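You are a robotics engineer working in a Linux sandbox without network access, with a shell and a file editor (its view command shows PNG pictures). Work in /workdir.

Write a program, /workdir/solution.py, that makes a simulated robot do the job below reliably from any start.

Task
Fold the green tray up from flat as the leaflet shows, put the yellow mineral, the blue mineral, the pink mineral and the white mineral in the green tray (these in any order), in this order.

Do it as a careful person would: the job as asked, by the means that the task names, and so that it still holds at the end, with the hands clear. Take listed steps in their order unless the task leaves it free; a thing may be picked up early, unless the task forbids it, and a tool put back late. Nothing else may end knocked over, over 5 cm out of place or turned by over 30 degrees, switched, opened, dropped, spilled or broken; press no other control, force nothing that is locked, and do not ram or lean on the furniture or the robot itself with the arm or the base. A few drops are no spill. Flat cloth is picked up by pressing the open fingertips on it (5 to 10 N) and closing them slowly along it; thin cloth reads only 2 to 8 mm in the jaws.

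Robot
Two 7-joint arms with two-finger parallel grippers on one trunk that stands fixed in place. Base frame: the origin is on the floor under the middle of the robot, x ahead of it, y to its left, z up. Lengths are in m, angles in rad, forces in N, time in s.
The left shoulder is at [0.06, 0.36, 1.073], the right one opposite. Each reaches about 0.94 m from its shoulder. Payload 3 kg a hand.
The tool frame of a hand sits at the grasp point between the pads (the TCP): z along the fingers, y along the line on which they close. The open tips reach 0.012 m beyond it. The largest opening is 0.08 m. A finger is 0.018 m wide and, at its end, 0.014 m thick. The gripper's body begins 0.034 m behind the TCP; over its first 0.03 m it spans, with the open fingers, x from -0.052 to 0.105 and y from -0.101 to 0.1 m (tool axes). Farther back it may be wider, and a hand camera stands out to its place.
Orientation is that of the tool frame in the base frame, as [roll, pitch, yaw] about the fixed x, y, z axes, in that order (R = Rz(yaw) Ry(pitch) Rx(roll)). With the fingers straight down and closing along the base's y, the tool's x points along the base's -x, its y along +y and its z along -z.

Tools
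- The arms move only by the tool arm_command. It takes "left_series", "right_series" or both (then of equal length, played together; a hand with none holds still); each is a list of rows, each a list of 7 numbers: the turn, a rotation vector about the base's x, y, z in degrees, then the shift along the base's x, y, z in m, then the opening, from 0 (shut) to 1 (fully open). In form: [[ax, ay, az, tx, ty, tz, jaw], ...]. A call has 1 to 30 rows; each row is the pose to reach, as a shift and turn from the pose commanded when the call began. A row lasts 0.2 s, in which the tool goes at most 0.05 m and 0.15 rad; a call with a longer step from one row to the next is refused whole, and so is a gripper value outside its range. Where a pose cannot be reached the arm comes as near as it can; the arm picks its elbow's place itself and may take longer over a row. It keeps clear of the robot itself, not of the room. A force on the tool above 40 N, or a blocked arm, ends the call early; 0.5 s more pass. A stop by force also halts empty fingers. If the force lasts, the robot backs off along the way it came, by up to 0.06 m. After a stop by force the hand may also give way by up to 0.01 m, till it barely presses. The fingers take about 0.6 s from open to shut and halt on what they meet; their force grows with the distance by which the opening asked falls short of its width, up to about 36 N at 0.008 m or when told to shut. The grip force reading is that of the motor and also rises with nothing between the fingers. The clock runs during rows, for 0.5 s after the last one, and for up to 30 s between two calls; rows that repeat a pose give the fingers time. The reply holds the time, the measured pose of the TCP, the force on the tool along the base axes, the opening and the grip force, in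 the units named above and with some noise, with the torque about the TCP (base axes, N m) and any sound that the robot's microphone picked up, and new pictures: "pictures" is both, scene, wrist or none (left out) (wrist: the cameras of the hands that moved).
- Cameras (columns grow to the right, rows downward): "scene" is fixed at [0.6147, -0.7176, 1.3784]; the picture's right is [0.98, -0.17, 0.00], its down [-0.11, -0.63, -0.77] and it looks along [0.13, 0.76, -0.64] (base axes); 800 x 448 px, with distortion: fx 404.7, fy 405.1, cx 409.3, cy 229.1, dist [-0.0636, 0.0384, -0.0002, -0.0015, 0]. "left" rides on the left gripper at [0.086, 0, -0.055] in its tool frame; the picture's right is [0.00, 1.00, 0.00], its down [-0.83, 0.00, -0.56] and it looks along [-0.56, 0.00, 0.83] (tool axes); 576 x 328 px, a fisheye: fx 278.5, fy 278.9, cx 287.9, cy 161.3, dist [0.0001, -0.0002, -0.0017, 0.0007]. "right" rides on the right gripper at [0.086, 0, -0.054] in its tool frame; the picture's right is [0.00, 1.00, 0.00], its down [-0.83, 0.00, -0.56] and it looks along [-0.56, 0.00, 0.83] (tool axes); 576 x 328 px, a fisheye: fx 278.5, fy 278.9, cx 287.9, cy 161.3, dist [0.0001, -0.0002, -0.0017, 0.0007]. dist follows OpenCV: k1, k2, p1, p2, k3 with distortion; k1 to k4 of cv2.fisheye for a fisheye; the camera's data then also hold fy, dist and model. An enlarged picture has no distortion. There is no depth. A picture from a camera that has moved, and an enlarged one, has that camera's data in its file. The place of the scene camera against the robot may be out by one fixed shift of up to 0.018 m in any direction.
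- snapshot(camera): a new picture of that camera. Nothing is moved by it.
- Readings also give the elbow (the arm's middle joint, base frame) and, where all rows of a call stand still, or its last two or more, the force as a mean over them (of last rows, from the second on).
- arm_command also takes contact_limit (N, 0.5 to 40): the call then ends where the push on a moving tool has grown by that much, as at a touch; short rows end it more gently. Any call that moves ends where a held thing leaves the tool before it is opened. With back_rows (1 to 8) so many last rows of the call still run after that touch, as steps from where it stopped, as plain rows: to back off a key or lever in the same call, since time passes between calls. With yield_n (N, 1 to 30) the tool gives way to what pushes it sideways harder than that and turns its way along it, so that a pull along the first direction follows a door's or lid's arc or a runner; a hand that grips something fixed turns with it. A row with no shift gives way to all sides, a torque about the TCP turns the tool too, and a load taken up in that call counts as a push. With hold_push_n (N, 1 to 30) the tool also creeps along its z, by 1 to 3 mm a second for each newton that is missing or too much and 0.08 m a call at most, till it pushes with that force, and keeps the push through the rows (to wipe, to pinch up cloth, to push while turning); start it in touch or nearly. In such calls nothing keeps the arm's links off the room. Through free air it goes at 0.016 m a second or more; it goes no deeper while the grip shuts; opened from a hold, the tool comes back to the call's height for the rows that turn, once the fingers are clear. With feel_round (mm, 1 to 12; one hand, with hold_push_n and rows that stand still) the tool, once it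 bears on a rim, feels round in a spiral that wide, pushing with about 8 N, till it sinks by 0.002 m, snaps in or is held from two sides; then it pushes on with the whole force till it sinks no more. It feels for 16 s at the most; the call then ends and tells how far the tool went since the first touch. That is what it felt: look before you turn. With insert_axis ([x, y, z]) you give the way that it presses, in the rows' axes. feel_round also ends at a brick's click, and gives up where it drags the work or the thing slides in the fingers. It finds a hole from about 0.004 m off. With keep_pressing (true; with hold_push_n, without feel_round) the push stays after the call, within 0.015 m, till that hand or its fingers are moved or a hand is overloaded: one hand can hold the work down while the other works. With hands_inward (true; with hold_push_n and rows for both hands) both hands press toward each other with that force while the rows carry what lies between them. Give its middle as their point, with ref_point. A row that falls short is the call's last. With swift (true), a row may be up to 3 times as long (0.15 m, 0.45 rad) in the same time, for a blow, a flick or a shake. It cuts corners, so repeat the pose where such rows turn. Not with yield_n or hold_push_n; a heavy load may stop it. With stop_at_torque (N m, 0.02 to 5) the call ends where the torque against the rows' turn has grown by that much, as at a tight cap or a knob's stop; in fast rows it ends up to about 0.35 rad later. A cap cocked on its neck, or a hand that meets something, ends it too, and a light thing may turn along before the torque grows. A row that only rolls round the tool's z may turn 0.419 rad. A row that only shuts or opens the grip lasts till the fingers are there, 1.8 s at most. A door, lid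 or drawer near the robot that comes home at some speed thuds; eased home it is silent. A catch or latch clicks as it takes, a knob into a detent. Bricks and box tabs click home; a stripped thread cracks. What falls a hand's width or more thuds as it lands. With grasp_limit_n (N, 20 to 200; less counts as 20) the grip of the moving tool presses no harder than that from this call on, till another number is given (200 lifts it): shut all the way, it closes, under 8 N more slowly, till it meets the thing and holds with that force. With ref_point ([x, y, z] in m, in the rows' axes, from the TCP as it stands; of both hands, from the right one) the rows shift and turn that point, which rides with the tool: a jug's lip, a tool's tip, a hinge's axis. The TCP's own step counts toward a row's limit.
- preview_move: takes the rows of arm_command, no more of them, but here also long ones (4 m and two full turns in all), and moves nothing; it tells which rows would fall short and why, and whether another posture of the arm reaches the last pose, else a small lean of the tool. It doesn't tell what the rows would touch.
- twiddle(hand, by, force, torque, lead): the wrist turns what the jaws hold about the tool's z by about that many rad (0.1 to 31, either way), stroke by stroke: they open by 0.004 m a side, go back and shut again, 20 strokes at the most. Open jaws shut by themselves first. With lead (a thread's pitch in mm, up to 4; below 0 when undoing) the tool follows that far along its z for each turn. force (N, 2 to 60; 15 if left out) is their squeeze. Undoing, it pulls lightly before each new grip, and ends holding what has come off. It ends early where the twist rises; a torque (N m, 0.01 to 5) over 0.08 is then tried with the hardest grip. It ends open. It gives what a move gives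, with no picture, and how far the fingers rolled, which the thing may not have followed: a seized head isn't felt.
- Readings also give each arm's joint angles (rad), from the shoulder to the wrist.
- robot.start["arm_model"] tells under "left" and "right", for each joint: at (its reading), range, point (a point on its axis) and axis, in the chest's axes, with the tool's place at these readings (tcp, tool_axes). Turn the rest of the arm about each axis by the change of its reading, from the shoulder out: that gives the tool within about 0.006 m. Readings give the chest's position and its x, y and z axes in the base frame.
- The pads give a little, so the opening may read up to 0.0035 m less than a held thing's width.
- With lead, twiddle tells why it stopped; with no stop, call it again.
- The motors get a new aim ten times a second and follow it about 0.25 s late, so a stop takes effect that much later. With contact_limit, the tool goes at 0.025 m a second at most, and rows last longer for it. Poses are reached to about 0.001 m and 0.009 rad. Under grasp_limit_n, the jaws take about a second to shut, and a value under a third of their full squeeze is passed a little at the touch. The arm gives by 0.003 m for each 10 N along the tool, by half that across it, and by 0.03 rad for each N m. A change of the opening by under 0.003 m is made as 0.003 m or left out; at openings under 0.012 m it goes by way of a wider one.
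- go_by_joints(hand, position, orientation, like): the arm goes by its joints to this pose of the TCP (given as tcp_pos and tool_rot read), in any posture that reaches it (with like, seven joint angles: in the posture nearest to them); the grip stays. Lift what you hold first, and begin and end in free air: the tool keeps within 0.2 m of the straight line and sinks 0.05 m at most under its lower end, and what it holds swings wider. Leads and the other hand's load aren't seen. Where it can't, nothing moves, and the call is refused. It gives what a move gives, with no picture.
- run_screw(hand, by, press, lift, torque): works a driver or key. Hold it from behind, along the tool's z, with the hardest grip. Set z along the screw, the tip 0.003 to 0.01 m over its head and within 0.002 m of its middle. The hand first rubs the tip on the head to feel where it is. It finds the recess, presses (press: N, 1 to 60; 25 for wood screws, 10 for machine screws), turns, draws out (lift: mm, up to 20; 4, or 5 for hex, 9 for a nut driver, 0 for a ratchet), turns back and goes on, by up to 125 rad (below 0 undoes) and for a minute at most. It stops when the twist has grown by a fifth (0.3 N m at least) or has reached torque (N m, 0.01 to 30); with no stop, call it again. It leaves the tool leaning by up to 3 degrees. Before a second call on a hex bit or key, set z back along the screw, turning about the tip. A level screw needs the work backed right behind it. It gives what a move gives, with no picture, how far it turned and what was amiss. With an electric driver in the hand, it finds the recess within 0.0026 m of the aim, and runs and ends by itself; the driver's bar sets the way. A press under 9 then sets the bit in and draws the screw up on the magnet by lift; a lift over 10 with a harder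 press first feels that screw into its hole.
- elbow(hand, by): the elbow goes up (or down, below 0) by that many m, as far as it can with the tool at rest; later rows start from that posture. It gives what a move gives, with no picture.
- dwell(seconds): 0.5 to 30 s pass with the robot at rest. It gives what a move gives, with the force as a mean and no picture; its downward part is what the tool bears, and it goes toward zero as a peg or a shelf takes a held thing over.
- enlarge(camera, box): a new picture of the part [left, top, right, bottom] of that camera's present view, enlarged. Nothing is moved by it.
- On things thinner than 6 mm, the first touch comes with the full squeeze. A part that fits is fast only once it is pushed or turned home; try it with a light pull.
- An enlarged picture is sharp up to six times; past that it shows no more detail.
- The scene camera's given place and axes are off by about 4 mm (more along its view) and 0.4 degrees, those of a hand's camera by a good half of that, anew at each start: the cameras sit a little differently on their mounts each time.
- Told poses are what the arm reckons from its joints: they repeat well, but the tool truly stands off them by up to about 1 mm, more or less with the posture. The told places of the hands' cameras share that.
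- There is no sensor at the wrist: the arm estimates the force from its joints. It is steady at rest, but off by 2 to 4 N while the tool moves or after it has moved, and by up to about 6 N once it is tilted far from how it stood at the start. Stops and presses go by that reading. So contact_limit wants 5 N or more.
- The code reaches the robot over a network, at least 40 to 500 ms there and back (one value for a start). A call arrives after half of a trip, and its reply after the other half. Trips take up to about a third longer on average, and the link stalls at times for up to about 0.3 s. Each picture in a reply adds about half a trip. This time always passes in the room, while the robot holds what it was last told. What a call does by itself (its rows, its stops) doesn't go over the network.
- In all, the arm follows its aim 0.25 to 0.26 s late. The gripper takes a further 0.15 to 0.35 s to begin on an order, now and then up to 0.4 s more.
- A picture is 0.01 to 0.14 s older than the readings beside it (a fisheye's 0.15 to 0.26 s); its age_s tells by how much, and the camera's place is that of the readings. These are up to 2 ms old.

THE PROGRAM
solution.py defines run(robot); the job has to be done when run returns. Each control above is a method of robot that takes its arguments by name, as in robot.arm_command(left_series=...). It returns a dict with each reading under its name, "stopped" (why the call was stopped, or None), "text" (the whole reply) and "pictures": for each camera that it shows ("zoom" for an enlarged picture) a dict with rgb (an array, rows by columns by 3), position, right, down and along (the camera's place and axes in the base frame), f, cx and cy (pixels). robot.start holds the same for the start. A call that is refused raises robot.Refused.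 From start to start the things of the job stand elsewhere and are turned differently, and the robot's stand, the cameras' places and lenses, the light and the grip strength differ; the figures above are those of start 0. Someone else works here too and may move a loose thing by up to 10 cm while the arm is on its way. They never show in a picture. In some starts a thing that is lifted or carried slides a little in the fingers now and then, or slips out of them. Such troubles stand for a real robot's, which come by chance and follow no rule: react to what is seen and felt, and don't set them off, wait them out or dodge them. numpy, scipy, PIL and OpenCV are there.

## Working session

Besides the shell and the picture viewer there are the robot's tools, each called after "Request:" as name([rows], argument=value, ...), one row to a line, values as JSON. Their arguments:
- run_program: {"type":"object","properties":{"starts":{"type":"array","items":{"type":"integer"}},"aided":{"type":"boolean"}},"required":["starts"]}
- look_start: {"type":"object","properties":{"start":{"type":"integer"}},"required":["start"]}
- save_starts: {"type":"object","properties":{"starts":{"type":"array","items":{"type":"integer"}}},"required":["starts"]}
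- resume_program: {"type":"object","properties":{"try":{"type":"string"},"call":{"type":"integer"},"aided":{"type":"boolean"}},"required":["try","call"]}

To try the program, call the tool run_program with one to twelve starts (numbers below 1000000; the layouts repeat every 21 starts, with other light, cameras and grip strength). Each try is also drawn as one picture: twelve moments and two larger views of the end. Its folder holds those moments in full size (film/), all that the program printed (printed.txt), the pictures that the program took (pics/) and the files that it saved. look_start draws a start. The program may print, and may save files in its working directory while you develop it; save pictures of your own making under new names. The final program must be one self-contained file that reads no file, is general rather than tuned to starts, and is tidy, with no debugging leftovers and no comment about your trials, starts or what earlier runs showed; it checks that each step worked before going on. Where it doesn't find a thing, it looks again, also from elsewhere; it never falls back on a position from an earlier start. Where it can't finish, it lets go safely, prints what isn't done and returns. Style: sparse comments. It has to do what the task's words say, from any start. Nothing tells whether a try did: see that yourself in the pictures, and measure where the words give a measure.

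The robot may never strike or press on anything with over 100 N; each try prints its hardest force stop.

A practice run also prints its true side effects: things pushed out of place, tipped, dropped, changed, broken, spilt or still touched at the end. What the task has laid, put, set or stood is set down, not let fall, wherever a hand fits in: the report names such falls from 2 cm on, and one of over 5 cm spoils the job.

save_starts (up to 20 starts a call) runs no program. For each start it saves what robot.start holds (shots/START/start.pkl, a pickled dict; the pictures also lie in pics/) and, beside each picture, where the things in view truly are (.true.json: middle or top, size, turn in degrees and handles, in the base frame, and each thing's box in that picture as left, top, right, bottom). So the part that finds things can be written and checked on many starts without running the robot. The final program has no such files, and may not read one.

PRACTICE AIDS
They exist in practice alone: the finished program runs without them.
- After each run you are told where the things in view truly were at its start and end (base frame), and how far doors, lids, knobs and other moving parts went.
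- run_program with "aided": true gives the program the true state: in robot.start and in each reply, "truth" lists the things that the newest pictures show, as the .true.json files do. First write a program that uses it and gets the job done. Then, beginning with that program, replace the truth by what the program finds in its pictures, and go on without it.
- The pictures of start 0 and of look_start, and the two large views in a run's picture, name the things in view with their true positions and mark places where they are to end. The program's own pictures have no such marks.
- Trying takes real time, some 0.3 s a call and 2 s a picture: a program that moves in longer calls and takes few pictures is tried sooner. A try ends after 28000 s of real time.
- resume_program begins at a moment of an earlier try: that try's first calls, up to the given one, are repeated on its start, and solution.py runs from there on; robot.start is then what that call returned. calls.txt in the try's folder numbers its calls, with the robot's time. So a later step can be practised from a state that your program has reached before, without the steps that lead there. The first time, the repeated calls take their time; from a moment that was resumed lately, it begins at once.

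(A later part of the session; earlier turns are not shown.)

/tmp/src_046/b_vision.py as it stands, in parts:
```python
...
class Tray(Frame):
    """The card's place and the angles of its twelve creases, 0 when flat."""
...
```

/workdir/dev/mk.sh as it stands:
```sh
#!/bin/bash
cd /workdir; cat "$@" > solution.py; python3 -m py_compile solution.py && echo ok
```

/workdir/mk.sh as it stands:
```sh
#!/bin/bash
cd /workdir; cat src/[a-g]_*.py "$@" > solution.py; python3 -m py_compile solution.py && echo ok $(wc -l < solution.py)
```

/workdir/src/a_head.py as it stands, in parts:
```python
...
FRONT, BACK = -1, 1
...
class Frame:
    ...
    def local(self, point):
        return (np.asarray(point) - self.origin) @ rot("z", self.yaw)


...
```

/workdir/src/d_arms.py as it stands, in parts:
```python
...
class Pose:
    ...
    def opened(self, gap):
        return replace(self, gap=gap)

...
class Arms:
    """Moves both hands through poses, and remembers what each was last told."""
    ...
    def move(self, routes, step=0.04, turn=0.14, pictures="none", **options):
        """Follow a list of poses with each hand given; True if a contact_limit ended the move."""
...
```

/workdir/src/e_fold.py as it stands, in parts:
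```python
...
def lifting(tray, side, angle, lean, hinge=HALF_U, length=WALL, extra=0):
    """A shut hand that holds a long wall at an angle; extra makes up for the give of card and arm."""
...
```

Request:
resume_program(try="069_start23", call=91)

```text
start 23: the program ran to its end; ended at 235 s after 2 calls; force stops 1, the hardest at 40 N; side effects: sp tray is still touched; sp tray front is still touched; picture: runs/075_start23/film.png
truly, at the start (base frame, m): green tray middle [0.693, -0.039, 0.741], turned -54.0 degrees; yellow mineral middle [0.628, 0.283, 0.758], turned -55.0 degrees; green tray inside top [0.696, -0.037, 0.743], turned -54.0 degrees; blue mineral middle [0.854, 0.174, 0.759], turned -137.0 degrees; pink mineral middle [0.648, -0.351, 0.759], turned -105.0 degrees; white mineral middle [0.752, -0.311, 0.759], turned -91.0 degrees; green tray right front ear middle [0.694, -0.183, 0.741], turned to 0.0 degrees (shut 90.0, open 0.0); green tray front wall middle [0.624, -0.09, 0.741], turned to 0.0 degrees (shut 90.0, open 0.0); green tray right outer wall middle [0.763, -0.134, 0.741], turned to 0.0 degrees (shut 90.0, open 0.0); green tray right wall top middle [0.779, -0.156, 0.741], turned to 0.0 degrees (shut 90.0, open 0.0); green tray right inner wall middle [0.795, -0.177, 0.741], turned to 0.0 degrees (shut 90.0, open 0.0); green tray left inner wall middle [0.591, 0.099, 0.741], turned to 0.0 degrees (shut 90.0, open 0.0); green tray left wall top middle [0.607, 0.078, 0.741], turned to 0.0 degrees (shut 90.0, open 0.0); green tray left back ear middle [0.692, 0.105, 0.741], turned to 0.0 degrees (shut 90.0, open 0.0); green tray left outer wall middle [0.623, 0.056, 0.741], turned to 0.0 degrees (shut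 90.0, open 0.0); green tray left front ear middle [0.556, 0.005, 0.741], turned to 0.0 degrees (shut 90.0, open 0.0)
truly, at the end (base frame, m): green tray middle [0.577, -0.014, 0.744], turned -138.0 degrees; yellow mineral middle [0.714, 0.283, 0.758], turned -91.0 degrees; green tray inside top [0.58, -0.017, 0.745], turned -138.0 degrees; blue mineral middle [0.802, 0.174, 0.759], turned 180.0 degrees; pink mineral middle [0.717, -0.391, 0.759], turned -91.0 degrees; white mineral middle [0.752, -0.311, 0.759], turned -91.0 degrees; green tray front wall middle [0.52, 0.05, 0.749], turned to 5.1 degrees (shut 90.0, open 0.0); green tray right front ear middle [0.434, -0.028, 0.749], turned to -0.0 degrees (shut 90.0, open 0.0); green tray back wall middle [0.633, -0.076, 0.75], turned to 23.5 degrees (shut 90.0, open 0.0); green tray right outer wall middle [0.489, -0.092, 0.744], turned to 0.8 degrees (shut 90.0, open 0.0); green tray left outer wall middle [0.665, 0.065, 0.744], turned to 0.6 degrees (shut 90.0, open 0.0); green tray right wall top middle [0.469, -0.11, 0.744], turned to -0.0 degrees (shut 90.0, open 0.0); green tray right back ear middle [0.545, -0.153, 0.75], turned to -0.1 degrees (shut 90.0, open 0.0); green tray left front ear middle [0.609, 0.127, 0.749], turned to 0.0 degrees (shut 90.0, open 0.0); green tray left back ear middle [0.719, 0.002, 0.75], turned to 0.0 degrees (shut 90.0, open 0.0); green tray left wall top middle [0.685, 0.083, 0.744], turned to 0.1 degrees (shut 90.0, open 0.0)
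truly, parts that move: green tray right front ear turns from 90 (shut) to 0 (open) degrees: 0 at the start, 0 to 0 on the way, -0 at the end; green tray front wall turns from 90 (shut) to 0 (open) degrees: 0 at the start, -0.3 to 5.1 on the way, 5.1 at the end; green tray right outer wall turns from 90 (shut) to 0 (open) degrees: 0 at the start, 0 to 3 on the way, 0.8 at the end; green tray right wall top turns from 90 (shut) to 0 (open) degrees: 0 at the start, 0 to 0 on the way, -0 at the end; green tray right inner wall turns from 90 (shut) to 0 (open) degrees: 0 at the start, 0 to 0 on the way, -0 at the end; green tray left inner wall turns from 90 (shut) to 0 (open) degrees: 0 at the start, 0 to 0 on the way, -0 at the end; green tray left wall top turns from 90 (shut) to 0 (open) degrees: 0 at the start, 0 to 0.1 on the way, 0.1 at the end; green tray left back ear turns from 90 (shut) to 0 (open) degrees: 0 at the start, 0 to 0 on the way, 0 at the end
[0.4411 0.0586 0.7244] [0.44121634 0.05831957 0.72405039]
0 L [-0.5, 1.4, -1.3] [-0.22, -0.06, 0.12] R [-2.4, -1.5, 17.3] [-0.14, -0.1, 0.15] [-2.3 -4.1 15.5] [0.3589, 0.428, 1.186] [0.3738, -0.403, 1.1508]
20 a hand met something stopped in row 5 (right hand): the force on the tool passed its limit at 40 N (the readings are from after the stop); the commanded pose is now the measured one
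```

```bash
cd /workdir && cat > tmp/probe.py <<'E'

def run(robot):
    robot.start.setdefault("arm_model", {"left": {"point": [[0.06,0.36,0]]}, "right": {"point": [[0.06,-0.36,0]]}})
    arms = Arms(robot)
    arms.aim[1] = arms.aim[1].opened(0.008)
    tray = Tray(np.array([0.5766,-0.0117,0.7405]), -48.5, np.zeros(12))
    def at(angle):
        return lifting(tray, FRONT, angle, 25, extra=np.interp(angle, (30, 60, 136), (0, 0.003, 0.009)))
    for a in (0, 4, 8, 12, 16, 20, 25, 30, 35, 40, 45, 50, 55, 60, 65, 70, 75, 80, 85, 90):
        try:
            arms.move({1: [at(a)]*3}, step=0.008)
        except Setback as e:
            print(a, e, arms.reading["stopped"][:60])
        r = arms.reading
        print(a, "L", r["left_wrist_force"], "R", r["right_wrist_force"], r["right_ft_torque"], np.round(tray.local(r["right_tcp_pos"])*1000,1))
E
sh mk.sh tmp/probe.py
```

```text
ok 1308
```

Request:
resume_program(try="069_start23", call=91)

```text
start 23: the program ran to its end; ended at 257 s after 20 calls; force stops 1, the hardest at 40 N; side effects: sp tray is still touched; sp tray front is still touched; picture: runs/076_start23/film.png
truly, at the start (base frame, m): green tray middle [0.693, -0.039, 0.741], turned -54.0 degrees; yellow mineral middle [0.628, 0.283, 0.758], turned -55.0 degrees; green tray inside top [0.696, -0.037, 0.743], turned -54.0 degrees; blue mineral middle [0.854, 0.174, 0.759], turned -137.0 degrees; pink mineral middle [0.648, -0.351, 0.759], turned -105.0 degrees; white mineral middle [0.752, -0.311, 0.759], turned -91.0 degrees; green tray right front ear middle [0.694, -0.183, 0.741], turned to 0.0 degrees (shut 90.0, open 0.0); green tray front wall middle [0.624, -0.09, 0.741], turned to 0.0 degrees (shut 90.0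, open 0.0); green tray right outer wall middle [0.763, -0.134, 0.741], turned to 0.0 degrees (shut 90.0, open 0.0); green tray right wall top middle [0.779, -0.156, 0.741], turned to 0.0 degrees (shut 90.0, open 0.0); green tray right inner wall middle [0.795, -0.177, 0.741], turned to 0.0 degrees (shut 90.0, open 0.0); green tray left inner wall middle [0.591, 0.099, 0.741], turned to 0.0 degrees (shut 90.0, open 0.0); green tray left wall top middle [0.607, 0.078, 0.741], turned to 0.0 degrees (shut 90.0, open 0.0); green tray left back ear middle [0.692, 0.105, 0.741], turned to 0.0 degrees (shut 90.0, open 0.0); green tray left outer wall middle [0.623, 0.056, 0.741], turned to 0.0 degrees (shut 90.0, open 0.0); green tray left front ear middle [0.556, 0.005, 0.741], turned to 0.0 degrees (shut 90.0, open 0.0)
truly, at the end (base frame, m): green tray middle [0.582, -0.02, 0.743], turned -136.0 degrees; yellow mineral middle [0.714, 0.283, 0.758], turned -91.0 degrees; green tray inside top [0.585, -0.023, 0.744], turned -136.0 degrees; blue mineral middle [0.802, 0.174, 0.759], turned 180.0 degrees; pink mineral middle [0.717, -0.391, 0.759], turned -91.0 degrees; white mineral middle [0.752, -0.311, 0.759], turned -91.0 degrees; green tray front wall middle [0.535, 0.027, 0.767], turned to 76.9 degrees (shut 90.0, open 0.0); green tray right front ear middle [0.452, -0.054, 0.766], turned to -0.0 degrees (shut 90.0, open 0.0); green tray back wall middle [0.64, -0.08, 0.751], turned to 23.6 degrees (shut 90.0, open 0.0); green tray right outer wall middle [0.498, -0.102, 0.743], turned to 0.9 degrees (shut 90.0, open 0.0); green tray left outer wall middle [0.666, 0.062, 0.743], turned to 0.9 degrees (shut 90.0, open 0.0); green tray left front ear middle [0.619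, 0.109, 0.766], turned to 0.0 degrees (shut 90.0, open 0.0); green tray right wall top middle [0.478, -0.121, 0.743], turned to -0.0 degrees (shut 90.0, open 0.0); green tray left wall top middle [0.685, 0.081, 0.743], turned to 0.1 degrees (shut 90.0, open 0.0); green tray right back ear middle [0.556, -0.161, 0.75], turned to -0.1 degrees (shut 90.0, open 0.0); green tray left back ear middle [0.723, 0.002, 0.75], turned to 0.0 degrees (shut 90.0, open 0.0)
truly, parts that move: green tray right front ear turns from 90 (shut) to 0 (open) degrees: 0 at the start, 0 to 0 on the way, -0 at the end; green tray front wall turns from 90 (shut) to 0 (open) degrees: 0 at the start, 0 to 76.9 on the way, 76.9 at the end; green tray right outer wall turns from 90 (shut) to 0 (open) degrees: 0 at the start, 0 to 1 on the way, 0.9 at the end; green tray right wall top turns from 90 (shut) to 0 (open) degrees: 0 at the start, 0 to 0 on the way, -0 at the end; green tray right inner wall turns from 90 (shut) to 0 (open) degrees: 0 at the start, 0 to 0 on the way, 0 at the end; green tray left inner wall turns from 90 (shut) to 0 (open) degrees: 0 at the start, 0 to 0 on the way, 0 at the end; green tray left wall top turns from 90 (shut) to 0 (open) degrees: 0 at the start, 0 to 0.1 on the way, 0.1 at the end; green tray left back ear turns from 90 (shut) to 0 (open) degrees: 0 at the start, 0 to 0 on the way, 0 at the end
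0 L [-0.5, 1.4, -1.3] R [-2.4, -1.5, 17.3] [-0.14, -0.1, 0.15] [-2.3 -4.1 15.5]
4 L [-2.0, 0.6, -0.4] R [-2.3, -1.5, 17.2] [-0.14, -0.11, 0.15] [-2.3 -4.1 15.5]
8 L [-2.9, 3.4, -2.5] R [-2.2, -1.5, 17.2] [-0.15, -0.11, 0.14] [-2.3 -4.1 15.5]
12 L [-4.2, 1.8, -4.5] R [-2.4, -1.5, 17.3] [-0.14, -0.12, 0.15] [-2.3 -4.1 15.5]
16 L [-3.8, 4.5, -4.9] R [-1.8, -1.6, 17.2] [-0.15, -0.12, 0.17] [-2.1 -4.  15.5]
20 a hand met something stopped in row 3 (right hand): the force on the tool passed 
20 L [-2.0, 1.3, -3.8] R [1.2, -1.8, 4.6] [-0.05, 0.06, 0.18] [-1.2 -3.8 17.7]
25 L [-3.3, 3.2, -3.4] R [1.0, -2.0, 7.7] [-0.17, 0.0, 0.15] [-0.8 -3.8 19.2]
30 L [-4.1, 2.3, -4.8] R [1.5, -2.2, 8.5] [-0.19, 0.04, 0.12] [-0.5 -3.7 19.7]
35 L [-6.0, 4.8, -5.0] R [1.4, -2.9, 10.6] [-0.23, 0.01, 0.08] [-0.3 -3.6 21. ]
40 L [-5.4, 4.7, -4.0] R [2.0, -2.8, 10.1] [-0.24, 0.01, 0.1] [-0.1 -3.5 20.8]
45 L [-4.0, 5.3, -4.7] R [2.1, -2.7, 9.7] [-0.23, 0.0, 0.11] [-0.1 -3.5 20.6]
50 L [-3.9, 5.0, -3.8] R [2.1, -2.6, 9.5] [-0.23, 0.0, 0.11] [-0.1 -3.5 20.5]
55 L [-3.9, 4.4, -4.1] R [2.4, -2.2, 8.6] [-0.23, 0.04, 0.06] [-0.  -3.3 19.8]
60 L [-3.6, 3.8, -4.1] R [2.5, -2.0, 8.0] [-0.24, 0.04, 0.09] [-0.  -3.3 19.6]
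65 L [-2.9, 4.1, -2.3] R [2.8, -1.7, 7.0] [-0.22, 0.04, 0.1] [-0.1 -3.5 19.1]
70 L [-4.8, 3.5, -2.9] R [2.9, -1.8, 7.3] [-0.23, 0.04, 0.08] [-0.  -3.5 19.2]
75 L [-4.9, 4.6, -3.5] R [3.0, -2.3, 7.0] [-0.24, 0.03, 0.13] [ 0.3 -3.6 19. ]
80 L [-3.8, 4.5, -4.0] R [3.1, -2.6, 5.4] [-0.24, 0.05, 0.08] [ 0.5 -4.  18.2]
85 L [-4.1, 2.8, -1.7] R [2.6, -1.5, 3.8] [-0.14, 0.02, 0.01] [-0.5 -4.2 16.9]
90 L [-4.8, 2.7, -2.5] R [2.3, -1.4, 3.6] [-0.13, 0.03, 0.0] [-0.7 -4.2 16.9]
```

```bash
cd /workdir && sh mk.sh && md5sum solution.py tmp/clean_v2.py
```

```text
ok 1293
743e1d1f8c31009ed26c79e9e3c1f73c  solution.py
743e1d1f8c31009ed26c79e9e3c1f73c  tmp/clean_v2.py
```

Request:
run_program(starts=[105004,105006,105009,105010,105012,105013,105014,105015,105018,210011])

```text
start 105004: the program ran to its end; ended at 818 s after 317 calls; force stops 0; side effects: none; picture: runs/077_start105004/film.png
truly, at the start (base frame, m): green tray middle [0.671, -0.048, 0.741], turned -64.0 degrees; yellow mineral middle [0.561, 0.251, 0.758], turned -87.0 degrees; green tray inside top [0.674, -0.046, 0.743], turned -64.0 degrees; blue mineral middle [0.685, 0.202, 0.759], turned -92.0 degrees; pink mineral middle [0.601, -0.292, 0.759], turned -88.0 degrees; white mineral middle [0.681, -0.306, 0.759], turned -62.0 degrees; green tray right front ear middle [0.646, -0.19, 0.741], turned to 0.0 degrees (shut 90.0, open 0.0); green tray front wall middle [0.594, -0.085, 0.741], turned to 0.0 degrees (shut 90.0, open 0.0); green tray left back ear middle [0.695, 0.094, 0.741], turned to 0.0 degrees (shut 90.0, open 0.0); green tray left inner wall middle [0.595, 0.107, 0.741], turned to 0.0 degrees (shut 90.0, open 0.0); green tray left wall top middle [0.607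, 0.082, 0.741], turned to 0.0 degrees (shut 90.0, open 0.0); green tray left outer wall middle [0.619, 0.058, 0.741], turned to 0.0 degrees (shut 90.0, open 0.0); green tray right outer wall middle [0.722, -0.153, 0.741], turned to 0.0 degrees (shut 90.0, open 0.0); green tray right wall top middle [0.734, -0.178, 0.741], turned to 0.0 degrees (shut 90.0, open 0.0); green tray right inner wall middle [0.746, -0.202, 0.741], turned to 0.0 degrees (shut 90.0, open 0.0); green tray left front ear middle [0.543, 0.02, 0.741], turned to 0.0 degrees (shut 90.0, open 0.0)
truly, at the end (base frame, m): green tray middle [0.615, -0.044, 0.741], turned -90.0 degrees; yellow mineral middle [0.641, -0.046, 0.761], turned -90.0 degrees; green tray inside top [0.619, -0.044, 0.743], turned -90.0 degrees; blue mineral middle [0.589, -0.044, 0.762], turned -90.0 degrees; pink mineral middle [0.614, -0.096, 0.762], turned 0.0 degrees; white mineral middle [0.615, 0.004, 0.762], turned 89.0 degrees; green tray right wall top middle [0.614, -0.135, 0.79], turned to 89.2 degrees (shut 90.0, open 0.0); green tray left wall top middle [0.616, 0.046, 0.79], turned to 89.4 degrees (shut 90.0, open 0.0); green tray right outer wall middle [0.614, -0.138, 0.766], turned to 89.4 degrees (shut 90.0, open 0.0); green tray right inner wall middle [0.614, -0.131, 0.766], turned to 90.0 degrees (shut 90.0, open 0.0); green tray left outer wall middle [0.616, 0.049, 0.766], turned to 89.4 degrees (shut 90.0, open 0.0); green tray left inner wall middle [0.616, 0.042, 0.766], turned to 89.8 degrees (shut 90.0, open 0.0); green tray front wall middle [0.553, -0.044, 0.766], turned to 89.4 degrees (shut 90.0, open 0.0); green tray back wall middle [0.677, -0.045, 0.766], turned to 89.4 degrees (shut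 90.0, open 0.0)
truly, parts that move: green tray right front ear turns from 90 (shut) to 0 (open) degrees: 0 at the start, -14.5 to 154.4 on the way, 89.5 at the end; green tray front wall turns from 90 (shut) to 0 (open) degrees: 0 at the start, -0.3 to 141.4 on the way, 89.4 at the end; green tray left back ear turns from 90 (shut) to 0 (open) degrees: 0 at the start, -21.3 to 150.3 on the way, 89.5 at the end; green tray left inner wall turns from 90 (shut) to 0 (open) degrees: 0 at the start, 0 to 109.7 on the way, 89.8 at the end; green tray left wall top turns from 90 (shut) to 0 (open) degrees: 0 at the start, 0 to 98.7 on the way, 89.4 at the end; green tray left outer wall turns from 90 (shut) to 0 (open) degrees: 0 at the start, 0 to 91.6 on the way, 89.4 at the end; green tray right outer wall turns from 90 (shut) to 0 (open) degrees: 0 at the start, 0 to 90.6 on the way, 89.4 at the end; green tray right wall top turns from 90 (shut) to 0 (open) degrees: 0 at the start, 0 to 99.5 on the way, 89.2 at the end
The tray is folded and holds all four minerals.

start 105006: the program ran to its end; ended at 772 s after 297 calls; force stops 0; side effects: none; picture: runs/077_start105006/film.png
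truly, at the start (base frame, m): green tray middle [0.673, -0.03, 0.741], turned -119.0 degrees; yellow mineral middle [0.679, 0.297, 0.758], turned -45.0 degrees; green tray inside top [0.677, -0.032, 0.743], turned -119.0 degrees; blue mineral middle [0.775, 0.282, 0.759], turned -76.0 degrees; pink mineral middle [0.579, -0.336, 0.759], turned -99.0 degrees; white mineral middle [0.858, -0.262, 0.759], turned -40.0 degrees; green tray right inner wall middle [0.589, -0.18, 0.741], turned to 0.0 degrees (shut 90.0, open 0.0); green tray right wall top middle [0.603, -0.156, 0.741], turned to 0.0 degrees (shut 90.0, open 0.0); green tray right outer wall middle [0.616, -0.132, 0.741], turned to 0.0 degrees (shut 90.0, open 0.0); green tray right front ear middle [0.543, -0.091, 0.741], turned to 0.0 degrees (shut 90.0, open 0.0); green tray right back ear middle [0.69, -0.173, 0.741], turned to 0.0 degrees (shut 90.0, open 0.0); green tray left front ear middle [0.657, 0.113, 0.741], turned to 0.0 degrees (shut 90.0, open 0.0); green tray left inner wall middle [0.757, 0.12, 0.741], turned to 0.0 degrees (shut 90.0, open 0.0); green tray left wall top middle [0.744, 0.097, 0.741], turned to 0.0 degrees (shut 90.0, open 0.0); green tray left outer wall middle [0.731, 0.073, 0.741], turned to 0.0 degrees (shut 90.0, open 0.0); green tray front wall middle [0.599, 0.012, 0.741], turned to 0.0 degrees (shut 90.0, open 0.0)
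truly, at the end (base frame, m): green tray middle [0.62, -0.044, 0.741], turned -90.0 degrees; yellow mineral middle [0.647, -0.045, 0.761], turned 0.0 degrees; green tray inside top [0.624, -0.044, 0.743], turned -90.0 degrees; blue mineral middle [0.593, -0.044, 0.762], turned -89.0 degrees; pink mineral middle [0.619, -0.095, 0.762], turned 0.0 degrees; white mineral middle [0.62, 0.006, 0.762], turned 90.0 degrees; green tray right wall top middle [0.62, -0.134, 0.79], turned to 89.6 degrees (shut 90.0, open 0.0); green tray left wall top middle [0.62, 0.046, 0.79], turned to 89.9 degrees (shut 90.0, open 0.0); green tray right outer wall middle [0.62, -0.138, 0.766], turned to 89.4 degrees (shut 90.0, open 0.0); green tray right inner wall middle [0.62, -0.131, 0.766], turned to 89.6 degrees (shut 90.0, open 0.0); green tray left outer wall middle [0.62, 0.049, 0.766], turned to 89.4 degrees (shut 90.0, open 0.0); green tray left inner wall middle [0.62, 0.042, 0.766], turned to 89.2 degrees (shut 90.0, open 0.0); green tray front wall middle [0.559, -0.044, 0.766], turned to 89.4 degrees (shut 90.0, open 0.0); green tray back wall middle [0.682, -0.044, 0.766], turned to 89.4 degrees (shut 90.0, open 0.0)
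truly, parts that move: green tray right inner wall turns from 90 (shut) to 0 (open) degrees: 0 at the start, 0 to 106.9 on the way, 89.6 at the end; green tray right wall top turns from 90 (shut) to 0 (open) degrees: 0 at the start, 0 to 99.5 on the way, 89.6 at the end; green tray right outer wall turns from 90 (shut) to 0 (open) degrees: 0 at the start, 0 to 90.6 on the way, 89.4 at the end; green tray right front ear turns from 90 (shut) to 0 (open) degrees: 0 at the start, -18.1 to 152.4 on the way, 89.5 at the end; green tray right back ear turns from 90 (shut) to 0 (open) degrees: 0 at the start, -22.1 to 149.7 on the way, 89.5 at the end; green tray left front ear turns from 90 (shut) to 0 (open) degrees: 0 at the start, -18.1 to 153.7 on the way, 89.5 at the end; green tray left inner wall turns from 90 (shut) to 0 (open) degrees: 0 at the start, 0 to 99.1 on the way, 89.2 at the end; green tray left wall top turns from 90 (shut) to 0 (open) degrees: 0 at the start, 0 to 99.2 on the way, 89.9 at the end
The tray is folded and holds all four minerals.

start 105009: the program ran to its end; ended at 842 s after 315 calls; force stops 0; side effects: none; picture: runs/077_start105009/film.png
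truly, at the start (base frame, m): green tray middle [0.693, -0.069, 0.741], turned -70.0 degrees; yellow mineral middle [0.677, 0.29, 0.758], turned -101.0 degrees; green tray inside top [0.697, -0.067, 0.743], turned -70.0 degrees; blue mineral middle [0.815, 0.245, 0.759], turned -101.0 degrees; pink mineral middle [0.656, -0.312, 0.759], turned -120.0 degrees; white mineral middle [0.856, -0.332, 0.759], turned -101.0 degrees; green tray left inner wall middle [0.636, 0.093, 0.741], turned to 0.0 degrees (shut 90.0, open 0.0); green tray left wall top middle [0.645, 0.068, 0.741], turned to 0.0 degrees (shut 90.0, open 0.0); green tray left front ear middle [0.575, 0.013, 0.741], turned to 0.0 degrees (shut 90.0, open 0.0); green tray right front ear middle [0.653, -0.207, 0.741], turned to 0.0 degrees (shut 90.0, open 0.0); green tray left outer wall middle [0.654, 0.042, 0.741], turned to 0.0 degrees (shut 90.0, open 0.0); green tray front wall middle [0.613, -0.097, 0.741], turned to 0.0 degrees (shut 90.0, open 0.0); green tray left back ear middle [0.734, 0.07, 0.741], turned to 0.0 degrees (shut 90.0, open 0.0); green tray right wall top middle [0.742, -0.205, 0.741], turned to 0.0 degrees (shut 90.0, open 0.0); green tray right outer wall middle [0.733, -0.179, 0.741], turned to 0.0 degrees (shut 90.0, open 0.0); green tray right inner wall middle [0.751, -0.23, 0.741], turned to 0.0 degrees (shut 90.0, open 0.0)
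truly, at the end (base frame, m): green tray middle [0.616, -0.042, 0.741], turned -91.0 degrees; yellow mineral middle [0.643, -0.042, 0.761], turned -94.0 degrees; green tray inside top [0.62, -0.042, 0.743], turned -91.0 degrees; blue mineral middle [0.59, -0.04, 0.762], turned -92.0 degrees; pink mineral middle [0.616, -0.09, 0.762], turned -2.0 degrees; white mineral middle [0.618, 0.009, 0.762], turned -1.0 degrees; green tray right wall top middle [0.614, -0.132, 0.79], turned to 89.6 degrees (shut 90.0, open 0.0); green tray left wall top middle [0.618, 0.048, 0.79], turned to 89.8 degrees (shut 90.0, open 0.0); green tray right outer wall middle [0.614, -0.136, 0.766], turned to 89.4 degrees (shut 90.0, open 0.0); green tray right inner wall middle [0.614, -0.128, 0.766], turned to 89.5 degrees (shut 90.0, open 0.0); green tray left outer wall middle [0.618, 0.052, 0.766], turned to 89.4 degrees (shut 90.0, open 0.0); green tray left inner wall middle [0.618, 0.044, 0.766], turned to 89.3 degrees (shut 90.0, open 0.0); green tray front wall middle [0.554, -0.041, 0.766], turned to 89.4 degrees (shut 90.0, open 0.0); green tray back wall middle [0.678, -0.043, 0.766], turned to 89.4 degrees (shut 90.0, open 0.0)
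truly, parts that move: green tray left inner wall turns from 90 (shut) to 0 (open) degrees: 0 at the start, 0 to 102.6 on the way, 89.3 at the end; green tray left wall top turns from 90 (shut) to 0 (open) degrees: 0 at the start, 0 to 99.1 on the way, 89.8 at the end; green tray left front ear turns from 90 (shut) to 0 (open) degrees: 0 at the start, -17.4 to 152.7 on the way, 89.5 at the end; green tray right front ear turns from 90 (shut) to 0 (open) degrees: 0 at the start, -17.4 to 155.2 on the way, 89.5 at the end; green tray left outer wall turns from 90 (shut) to 0 (open) degrees: 0 at the start, 0 to 92 on the way, 89.4 at the end; green tray front wall turns from 90 (shut) to 0 (open) degrees: 0 at the start, -0.3 to 142.2 on the way, 89.4 at the end; green tray left back ear turns from 90 (shut) to 0 (open) degrees: 0 at the start, -21.1 to 153.1 on the way, 89.5 at the end; green tray right wall top turns from 90 (shut) to 0 (open) degrees: 0 at the start, 0 to 99.4 on the way, 89.6 at the end
The tray is folded and holds all four minerals.

start 105010: the program ran to its end; ended at 875 s after 301 calls; force stops 0; side effects: none; picture: runs/077_start105010/film.png
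truly, at the start (base frame, m): green tray middle [0.697, -0.022, 0.741], turned -117.0 degrees; yellow mineral middle [0.575, 0.138, 0.758], turned -95.0 degrees; green tray inside top [0.701, -0.024, 0.743], turned -117.0 degrees; blue mineral middle [0.763, 0.288, 0.759], turned -118.0 degrees; pink mineral middle [0.686, -0.285, 0.759], turned -116.0 degrees; white mineral middle [0.68, -0.371, 0.759], turned -78.0 degrees; green tray right inner wall middle [0.618, -0.174, 0.741], turned to 0.0 degrees (shut 90.0, open 0.0); green tray right wall top middle [0.63, -0.15, 0.741], turned to 0.0 degrees (shut 90.0, open 0.0); green tray right front ear middle [0.568, -0.087, 0.741], turned to 0.0 degrees (shut 90.0, open 0.0); green tray right outer wall middle [0.643, -0.126, 0.741], turned to 0.0 degrees (shut 90.0, open 0.0); green tray right back ear middle [0.718, -0.164, 0.741], turned to 0.0 degrees (shut 90.0, open 0.0); green tray left front ear middle [0.676, 0.121, 0.741], turned to 0.0 degrees (shut 90.0, open 0.0); green tray front wall middle [0.621, 0.018, 0.741], turned to 0.0 degrees (shut 90.0, open 0.0); green tray left inner wall middle [0.776, 0.13, 0.741], turned to 0.0 degrees (shut 90.0, open 0.0); green tray left wall top middle [0.764, 0.107, 0.741], turned to 0.0 degrees (shut 90.0, open 0.0); green tray left outer wall middle [0.751, 0.082, 0.741], turned to 0.0 degrees (shut 90.0, open 0.0)
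truly, at the end (base frame, m): green tray middle [0.621, -0.039, 0.741], turned -89.0 degrees; yellow mineral middle [0.647, -0.038, 0.761], turned -87.0 degrees; green tray inside top [0.625, -0.039, 0.743], turned -89.0 degrees; blue mineral middle [0.594, -0.04, 0.762], turned -91.0 degrees; pink mineral middle [0.622, -0.09, 0.762], turned 1.0 degrees; white mineral middle [0.621, 0.009, 0.762], turned 1.0 degrees; green tray right wall top middle [0.622, -0.129, 0.79], turned to 89.6 degrees (shut 90.0, open 0.0); green tray left wall top middle [0.619, 0.051, 0.79], turned to 88.1 degrees (shut 90.0, open 0.0); green tray right outer wall middle [0.622, -0.133, 0.766], turned to 89.4 degrees (shut 90.0, open 0.0); green tray right inner wall middle [0.622, -0.126, 0.766], turned to 89.5 degrees (shut 90.0, open 0.0); green tray left outer wall middle [0.619, 0.054, 0.766], turned to 89.4 degrees (shut 90.0, open 0.0); green tray left inner wall middle [0.619, 0.047, 0.766], turned to 91.0 degrees (shut 90.0, open 0.0); green tray front wall middle [0.559, -0.04, 0.766], turned to 89.4 degrees (shut 90.0, open 0.0); green tray back wall middle [0.682, -0.038, 0.766], turned to 89.4 degrees (shut 90.0, open 0.0); tray leaflet middle [0.944, -0.167, 0.873], turned -90.0 degrees
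truly, parts that move: green tray right inner wall turns from 90 (shut) to 0 (open) degrees: 0 at the start, 0 to 106.1 on the way, 89.5 at the end; green tray right wall top turns from 90 (shut) to 0 (open) degrees: 0 at the start, 0 to 99.3 on the way, 89.6 at the end; green tray right front ear turns from 90 (shut) to 0 (open) degrees: 0 at the start, -22.4 to 153.6 on the way, 89.5 at the end; green tray right outer wall turns from 90 (shut) to 0 (open) degrees: 0 at the start, 0 to 90.6 on the way, 89.4 at the end; green tray right back ear turns from 90 (shut) to 0 (open) degrees: 0 at the start, -19.3 to 151.6 on the way, 89.5 at the end; green tray left front ear turns from 90 (shut) to 0 (open) degrees: 0 at the start, -22.4 to 153.2 on the way, 89.5 at the end; green tray front wall turns from 90 (shut) to 0 (open) degrees: 0 at the start, -0.3 to 144 on the way, 89.4 at the end; green tray left inner wall turns from 90 (shut) to 0 (open) degrees: 0 at the start, 0 to 108.8 on the way, 91 at the end
The tray is folded and holds all four minerals.

start 105012: the program ran to its end; ended at 792 s after 302 calls; force stops 0; side effects: none; picture: runs/077_start105012/film.png
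truly, at the start (base frame, m): green tray middle [0.729, -0.004, 0.741], turned -81.0 degrees; yellow mineral middle [0.659, 0.235, 0.758], turned -101.0 degrees; green tray inside top [0.733, -0.004, 0.743], turned -81.0 degrees; blue mineral middle [0.753, 0.236, 0.759], turned -132.0 degrees; pink mineral middle [0.571, -0.261, 0.759], turned -111.0 degrees; white mineral middle [0.744, -0.277, 0.759], turned -72.0 degrees; green tray right front ear middle [0.665, -0.133, 0.741], turned to 0.0 degrees (shut 90.0, open 0.0); green tray right inner wall middle [0.757, -0.174, 0.741], turned to 0.0 degrees (shut 90.0, open 0.0); green tray right wall top middle [0.752, -0.147, 0.741], turned to 0.0 degrees (shut 90.0, open 0.0); green tray right outer wall middle [0.748, -0.12, 0.741], turned to 0.0 degrees (shut 90.0, open 0.0); green tray left front ear middle [0.628, 0.098, 0.741], turned to 0.0 degrees (shut 90.0, open 0.0); green tray front wall middle [0.645, -0.018, 0.741], turned to 0.0 degrees (shut 90.0, open 0.0); green tray left inner wall middle [0.702, 0.165, 0.741], turned to 0.0 degrees (shut 90.0, open 0.0); green tray left wall top middle [0.707, 0.139, 0.741], turned to 0.0 degrees (shut 90.0, open 0.0); green tray right back ear middle [0.831, -0.106, 0.741], turned to 0.0 degrees (shut 90.0, open 0.0); green tray left outer wall middle [0.711, 0.112, 0.741], turned to 0.0 degrees (shut 90.0, open 0.0)
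truly, at the end (base frame, m): green tray middle [0.623, -0.043, 0.741], turned -90.0 degrees; yellow mineral middle [0.649, -0.043, 0.761], turned -91.0 degrees; green tray inside top [0.627, -0.043, 0.743], turned -90.0 degrees; blue mineral middle [0.597, -0.043, 0.762], turned -89.0 degrees; pink mineral middle [0.624, -0.093, 0.762], turned 0.0 degrees; white mineral middle [0.624, 0.01, 0.762], turned 1.0 degrees; green tray right wall top middle [0.623, -0.133, 0.79], turned to 89.2 degrees (shut 90.0, open 0.0); green tray left wall top middle [0.622, 0.048, 0.79], turned to 89.6 degrees (shut 90.0, open 0.0); green tray right outer wall middle [0.623, -0.136, 0.766], turned to 89.4 degrees (shut 90.0, open 0.0); green tray right front ear middle [0.589, -0.133, 0.765], turned to 89.5 degrees (shut 90.0, open 0.0); green tray right inner wall middle [0.623, -0.129, 0.766], turned to 89.9 degrees (shut 90.0, open 0.0); green tray right back ear middle [0.658, -0.133, 0.765], turned to 89.5 degrees (shut 90.0, open 0.0); green tray left outer wall middle [0.622, 0.051, 0.766], turned to 89.4 degrees (shut 90.0, open 0.0); green tray left inner wall middle [0.622, 0.044, 0.766], turned to 89.6 degrees (shut 90.0, open 0.0); green tray front wall middle [0.561, -0.043, 0.766], turned to 89.4 degrees (shut 90.0, open 0.0); green tray back wall middle [0.684, -0.042, 0.766], turned to 89.4 degrees (shut 90.0, open 0.0)
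truly, parts that move: green tray right front ear turns from 90 (shut) to 0 (open) degrees: 0 at the start, -21.8 to 152 on the way, 89.5 at the end; green tray right inner wall turns from 90 (shut) to 0 (open) degrees: 0 at the start, 0 to 106.9 on the way, 89.9 at the end; green tray right wall top turns from 90 (shut) to 0 (open) degrees: 0 at the start, 0 to 99.3 on the way, 89.2 at the end; green tray right outer wall turns from 90 (shut) to 0 (open) degrees: 0 at the start, 0 to 90.6 on the way, 89.4 at the end; green tray left front ear turns from 90 (shut) to 0 (open) degrees: 0 at the start, -21.8 to 155.1 on the way, 89.5 at the end; green tray front wall turns from 90 (shut) to 0 (open) degrees: 0 at the start, -0.3 to 143.8 on the way, 89.4 at the end; green tray left inner wall turns from 90 (shut) to 0 (open) degrees: 0 at the start, 0 to 100.1 on the way, 89.6 at the end; green tray left wall top turns from 90 (shut) to 0 (open) degrees: 0 at the start, 0 to 98.6 on the way, 89.6 at the end
The tray is folded and holds all four minerals.

start 105013: the program ran to its end; ended at 698 s after 244 calls; force stops 0; side effects: none; picture: runs/077_start105013/film.png
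truly, at the start (base frame, m): green tray middle [0.702, -0.057, 0.741], turned -119.0 degrees; yellow mineral middle [0.58, 0.211, 0.758], turned -121.0 degrees; green tray inside top [0.706, -0.059, 0.743], turned -119.0 degrees; blue mineral middle [0.742, 0.236, 0.759], turned -111.0 degrees; pink mineral middle [0.715, -0.324, 0.759], turned -99.0 degrees; white mineral middle [0.649, -0.312, 0.759], turned -55.0 degrees; green tray right inner wall middle [0.62, -0.208, 0.741], turned to 0.0 degrees (shut 90.0, open 0.0); green tray right wall top middle [0.633, -0.184, 0.741], turned to 0.0 degrees (shut 90.0, open 0.0); green tray right front ear middle [0.572, -0.12, 0.741], turned to 0.0 degrees (shut 90.0, open 0.0); green tray right outer wall middle [0.646, -0.16, 0.741], turned to 0.0 degrees (shut 90.0, open 0.0); green tray left front ear middle [0.684, 0.086, 0.741], turned to 0.0 degrees (shut 90.0, open 0.0); green tray right back ear middle [0.721, -0.2, 0.741], turned to 0.0 degrees (shut 90.0, open 0.0); green tray left wall top middle [0.771, 0.07, 0.741], turned to 0.0 degrees (shut 90.0, open 0.0); green tray left inner wall middle [0.784, 0.094, 0.741], turned to 0.0 degrees (shut 90.0, open 0.0); green tray left outer wall middle [0.758, 0.046, 0.741], turned to 0.0 degrees (shut 90.0, open 0.0); green tray front wall middle [0.627, -0.016, 0.741], turned to 0.0 degrees (shut 90.0, open 0.0)
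truly, at the end (base frame, m): green tray middle [0.52, 0.078, 0.741], turned -22.0 degrees; yellow mineral middle [0.719, 0.315, 0.758], turned -90.0 degrees; green tray inside top [0.522, 0.082, 0.743], turned -22.0 degrees; blue mineral middle [0.742, 0.236, 0.759], turned -111.0 degrees; pink mineral middle [0.715, -0.324, 0.759], turned -99.0 degrees; white mineral middle [0.685, -0.427, 0.759], turned 135.0 degrees; green tray right inner wall middle [0.634, 0.032, 0.806], turned to 8.9 degrees (shut 90.0, open 0.0); green tray back wall middle [0.544, 0.136, 0.766], turned to 87.6 degrees (shut 90.0, open 0.0); green tray right back ear middle [0.617, 0.077, 0.765], turned to 88.8 degrees (shut 90.0, open 0.0); green tray left wall top middle [0.436, 0.112, 0.79], turned to 88.5 degrees (shut 90.0, open 0.0); green tray right wall top middle [0.638, 0.031, 0.779], turned to 44.8 degrees (shut 90.0, open 0.0); green tray left inner wall middle [0.44, 0.11, 0.766], turned to 90.7 degrees (shut 90.0, open 0.0); green tray right outer wall middle [0.623, 0.037, 0.759], turned to 45.6 degrees (shut 90.0, open 0.0); green tray left outer wall middle [0.433, 0.113, 0.766], turned to 89.4 degrees (shut 90.0, open 0.0); green tray right front ear middle [0.59, 0.012, 0.765], turned to 90.7 degrees (shut 90.0, open 0.0); green tray front wall middle [0.497, 0.02, 0.766], turned to 87.5 degrees (shut 90.0, open 0.0)
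truly, parts that move: green tray right inner wall turns from 90 (shut) to 0 (open) degrees: 0 at the start, 0 to 26.2 on the way, 8.9 at the end; green tray right wall top turns from 90 (shut) to 0 (open) degrees: 0 at the start, 0 to 84 on the way, 44.8 at the end; green tray right front ear turns from 90 (shut) to 0 (open) degrees: 0 at the start, -19.1 to 155.1 on the way, 90.7 at the end; green tray right outer wall turns from 90 (shut) to 0 (open) degrees: 0 at the start, 0 to 91.3 on the way, 45.6 at the end; green tray left front ear turns from 90 (shut) to 0 (open) degrees: 0 at the start, -19.1 to 148.9 on the way, 89.5 at the end; green tray right back ear turns from 90 (shut) to 0 (open) degrees: 0 at the start, -22.2 to 152.4 on the way, 88.8 at the end; green tray left wall top turns from 90 (shut) to 0 (open) degrees: 0 at the start, 0 to 98.7 on the way, 88.5 at the end; green tray left inner wall turns from 90 (shut) to 0 (open) degrees: 0 at the start, 0 to 110.8 on the way, 90.7 at the end
Trying to move the white mineral aside: what the hand held got away.
Trying to roll the right end in: the flap does not give.
Trying to set the tray square on the table: a pose was out of reach.
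Trying to set the tray square on the table: a pose was out of reach.
Trying to set the tray square on the table: a pose was out of reach.
Trying to set the tray square on the table: a pose was out of reach.
Stopped: cannot set the tray square on the table. Not done: fold the tray, put the yellow mineral in, put the blue mineral in, put the pink mineral in, put the white mineral in.

start 105014: the program ran to its end; ended at 918 s after 314 calls; force stops 1, the hardest at 40 N; side effects: none; picture: runs/077_start105014/film.png
truly, at the start (base frame, m): green tray middle [0.672, -0.039, 0.741], turned -73.0 degrees; yellow mineral middle [0.603, 0.219, 0.758], turned -82.0 degrees; green tray inside top [0.676, -0.038, 0.743], turned -73.0 degrees; blue mineral middle [0.743, 0.212, 0.759], turned -125.0 degrees; pink mineral middle [0.615, -0.33, 0.759], turned -72.0 degrees; white mineral middle [0.759, -0.366, 0.759], turned -46.0 degrees; green tray left front ear middle [0.558, 0.049, 0.741], turned to 0.0 degrees (shut 90.0, open 0.0); green tray left inner wall middle [0.623, 0.126, 0.741], turned to 0.0 degrees (shut 90.0, open 0.0); green tray left wall top middle [0.631, 0.1, 0.741], turned to 0.0 degrees (shut 90.0, open 0.0); green tray left outer wall middle [0.639, 0.074, 0.741], turned to 0.0 degrees (shut 90.0, open 0.0); green tray right front ear middle [0.625, -0.175, 0.741], turned to 0.0 degrees (shut 90.0, open 0.0); green tray left back ear middle [0.72, 0.097, 0.741], turned to 0.0 degrees (shut 90.0, open 0.0); green tray front wall middle [0.59, -0.063, 0.741], turned to 0.0 degrees (shut 90.0, open 0.0); green tray right outer wall middle [0.706, -0.152, 0.741], turned to 0.0 degrees (shut 90.0, open 0.0); green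 tray right wall top middle [0.714, -0.178, 0.741], turned to 0.0 degrees (shut 90.0, open 0.0); green tray right inner wall middle [0.721, -0.204, 0.741], turned to 0.0 degrees (shut 90.0, open 0.0)
truly, at the end (base frame, m): green tray middle [0.622, -0.045, 0.741], turned -90.0 degrees; yellow mineral middle [0.65, -0.044, 0.761], turned -89.0 degrees; green tray inside top [0.626, -0.045, 0.743], turned -90.0 degrees; blue mineral middle [0.596, -0.044, 0.762], turned -91.0 degrees; pink mineral middle [0.623, -0.096, 0.762], turned 1.0 degrees; white mineral middle [0.623, 0.003, 0.762], turned 1.0 degrees; green tray right wall top middle [0.622, -0.135, 0.79], turned to 90.2 degrees (shut 90.0, open 0.0); green tray left wall top middle [0.622, 0.046, 0.79], turned to 88.5 degrees (shut 90.0, open 0.0); green tray right outer wall middle [0.622, -0.138, 0.766], turned to 89.4 degrees (shut 90.0, open 0.0); green tray right inner wall middle [0.622, -0.131, 0.766], turned to 89.0 degrees (shut 90.0, open 0.0); green tray left outer wall middle [0.622, 0.049, 0.766], turned to 89.4 degrees (shut 90.0, open 0.0); green tray left inner wall middle [0.622, 0.042, 0.766], turned to 90.6 degrees (shut 90.0, open 0.0); green tray front wall middle [0.56, -0.045, 0.766], turned to 89.4 degrees (shut 90.0, open 0.0); green tray back wall middle [0.684, -0.044, 0.766], turned to 89.4 degrees (shut 90.0, open 0.0)
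truly, parts that move: green tray left front ear turns from 90 (shut) to 0 (open) degrees: 0 at the start, -18.1 to 153 on the way, 89.5 at the end; green tray left inner wall turns from 90 (shut) to 0 (open) degrees: 0 at the start, 0 to 110.6 on the way, 90.6 at the end; green tray left wall top turns from 90 (shut) to 0 (open) degrees: 0 at the start, 0 to 98.5 on the way, 88.5 at the end; green tray left outer wall turns from 90 (shut) to 0 (open) degrees: 0 at the start, 0 to 92 on the way, 89.4 at the end; green tray right front ear turns from 90 (shut) to 0 (open) degrees: 0 at the start, -18.1 to 153.6 on the way, 89.5 at the end; green tray left back ear turns from 90 (shut) to 0 (open) degrees: 0 at the start, -17.4 to 152.4 on the way, 89.5 at the end; green tray front wall turns from 90 (shut) to 0 (open) degrees: 0 at the start, -0.3 to 142.4 on the way, 89.4 at the end; green tray right outer wall turns from 90 (shut) to 0 (open) degrees: 0 at the start, 0 to 90.6 on the way, 89.4 at the end
Trying to raise the front wall: a hand met something.
The tray is folded and holds all four minerals.

start 105015: the program ran to its end; ended at 801 s after 297 calls; force stops 0; side effects: none; picture: runs/077_start105015/film.png
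truly, at the start (base frame, m): green tray middle [0.693, -0.07, 0.741], turned -113.0 degrees; yellow mineral middle [0.69, 0.278, 0.758], turned -82.0 degrees; green tray inside top [0.697, -0.072, 0.743], turned -113.0 degrees; blue mineral middle [0.765, 0.276, 0.759], turned -92.0 degrees; pink mineral middle [0.556, -0.346, 0.759], turned -96.0 degrees; white mineral middle [0.829, -0.234, 0.759], turned -59.0 degrees; green tray right inner wall middle [0.626, -0.229, 0.741], turned to 0.0 degrees (shut 90.0, open 0.0); green tray right wall top middle [0.637, -0.204, 0.741], turned to 0.0 degrees (shut 90.0, open 0.0); green tray right outer wall middle [0.647, -0.179, 0.741], turned to 0.0 degrees (shut 90.0, open 0.0); green tray right front ear middle [0.57, -0.145, 0.741], turned to 0.0 degrees (shut 90.0, open 0.0); green tray right back ear middle [0.725, -0.211, 0.741], turned to 0.0 degrees (shut 90.0, open 0.0); green tray left front ear middle [0.66, 0.07, 0.741], turned to 0.0 degrees (shut 90.0, open 0.0); green tray front wall middle [0.614, -0.037, 0.741], turned to 0.0 degrees (shut 90.0, open 0.0); green tray back wall middle [0.772, -0.103, 0.741], turned to -0.0 degrees (shut 90.0, open 0.0); green tray left inner wall middle [0.759, 0.088, 0.741], turned to 0.0 degrees (shut 90.0, open 0.0); green tray left wall top middle [0.749, 0.063, 0.741], turned to 0.0 degrees (shut 90.0, open 0.0)
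truly, at the end (base frame, m): green tray middle [0.62, -0.041, 0.741], turned -90.0 degrees; yellow mineral middle [0.647, -0.041, 0.761], turned -90.0 degrees; green tray inside top [0.624, -0.041, 0.743], turned -90.0 degrees; blue mineral middle [0.594, -0.042, 0.762], turned -91.0 degrees; pink mineral middle [0.62, -0.092, 0.762], turned 0.0 degrees; white mineral middle [0.62, 0.008, 0.762], turned 0.0 degrees; green tray right wall top middle [0.621, -0.131, 0.79], turned to 89.6 degrees (shut 90.0, open 0.0); green tray left wall top middle [0.62, 0.049, 0.79], turned to 89.3 degrees (shut 90.0, open 0.0); green tray right outer wall middle [0.621, -0.135, 0.766], turned to 89.4 degrees (shut 90.0, open 0.0); green tray right inner wall middle [0.621, -0.128, 0.766], turned to 89.6 degrees (shut 90.0, open 0.0); green tray right back ear middle [0.655, -0.131, 0.765], turned to 89.5 degrees (shut 90.0, open 0.0); green tray left outer wall middle [0.62, 0.052, 0.766], turned to 89.4 degrees (shut 90.0, open 0.0); green tray left inner wall middle [0.62, 0.045, 0.766], turned to 89.9 degrees (shut 90.0, open 0.0); green tray front wall middle [0.559, -0.042, 0.766], turned to 89.4 degrees (shut 90.0, open 0.0); green tray back wall middle [0.682, -0.041, 0.766], turned to 89.4 degrees (shut 90.0, open 0.0)
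truly, parts that move: green tray right inner wall turns from 90 (shut) to 0 (open) degrees: 0 at the start, 0 to 106.7 on the way, 89.6 at the end; green tray right wall top turns from 90 (shut) to 0 (open) degrees: 0 at the start, 0 to 99.2 on the way, 89.6 at the end; green tray right outer wall turns from 90 (shut) to 0 (open) degrees: 0 at the start, 0 to 90.6 on the way, 89.4 at the end; green tray right front ear turns from 90 (shut) to 0 (open) degrees: 0 at the start, -18.8 to 152.5 on the way, 89.5 at the end; green tray right back ear turns from 90 (shut) to 0 (open) degrees: 0 at the start, -19.4 to 150.5 on the way, 89.5 at the end; green tray left front ear turns from 90 (shut) to 0 (open) degrees: 0 at the start, -18.8 to 159.1 on the way, 89.5 at the end; green tray front wall turns from 90 (shut) to 0 (open) degrees: 0 at the start, -0.3 to 142.7 on the way, 89.4 at the end; green tray back wall turns from 90 (shut) to 0 (open) degrees: -0 at the start, -0 to 142.9 on the way, 89.4 at the end
The tray is folded and holds all four minerals.

start 105018: the program ran to its end; ended at 880 s after 305 calls; force stops 0; side effects: none; picture: runs/077_start105018/film.png
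truly, at the start (base frame, m): green tray middle [0.685, -0.006, 0.741], turned -109.0 degrees; yellow mineral middle [0.679, 0.253, 0.758], turned -69.0 degrees; green tray inside top [0.688, -0.007, 0.743], turned -109.0 degrees; blue mineral middle [0.782, 0.246, 0.759], turned -106.0 degrees; pink mineral middle [0.573, -0.232, 0.759], turned -123.0 degrees; white mineral middle [0.845, -0.282, 0.759], turned -92.0 degrees; green tray left front ear middle [0.643, 0.132, 0.741], turned to 0.0 degrees (shut 90.0, open 0.0); green tray front wall middle [0.604, 0.022, 0.741], turned to 0.0 degrees (shut 90.0, open 0.0); green tray left inner wall middle [0.74, 0.156, 0.741], turned to 0.0 degrees (shut 90.0, open 0.0); green tray left wall top middle [0.732, 0.131, 0.741], turned to 0.0 degrees (shut 90.0, open 0.0); green tray left outer wall middle [0.723, 0.105, 0.741], turned to 0.0 degrees (shut 90.0, open 0.0); green tray right inner wall middle [0.629, -0.169, 0.741], turned to 0.0 degrees (shut 90.0, open 0.0); green tray right front ear middle [0.567, -0.089, 0.741], turned to 0.0 degrees (shut 90.0, open 0.0); green tray right wall top middle [0.638, -0.143, 0.741], turned to 0.0 degrees (shut 90.0, open 0.0); green tray right outer wall middle [0.647, -0.117, 0.741], turned to 0.0 degrees (shut 90.0, open 0.0); green tray left back ear middle [0.802, 0.077, 0.741], turned to 0.0 degrees (shut 90.0, open 0.0)
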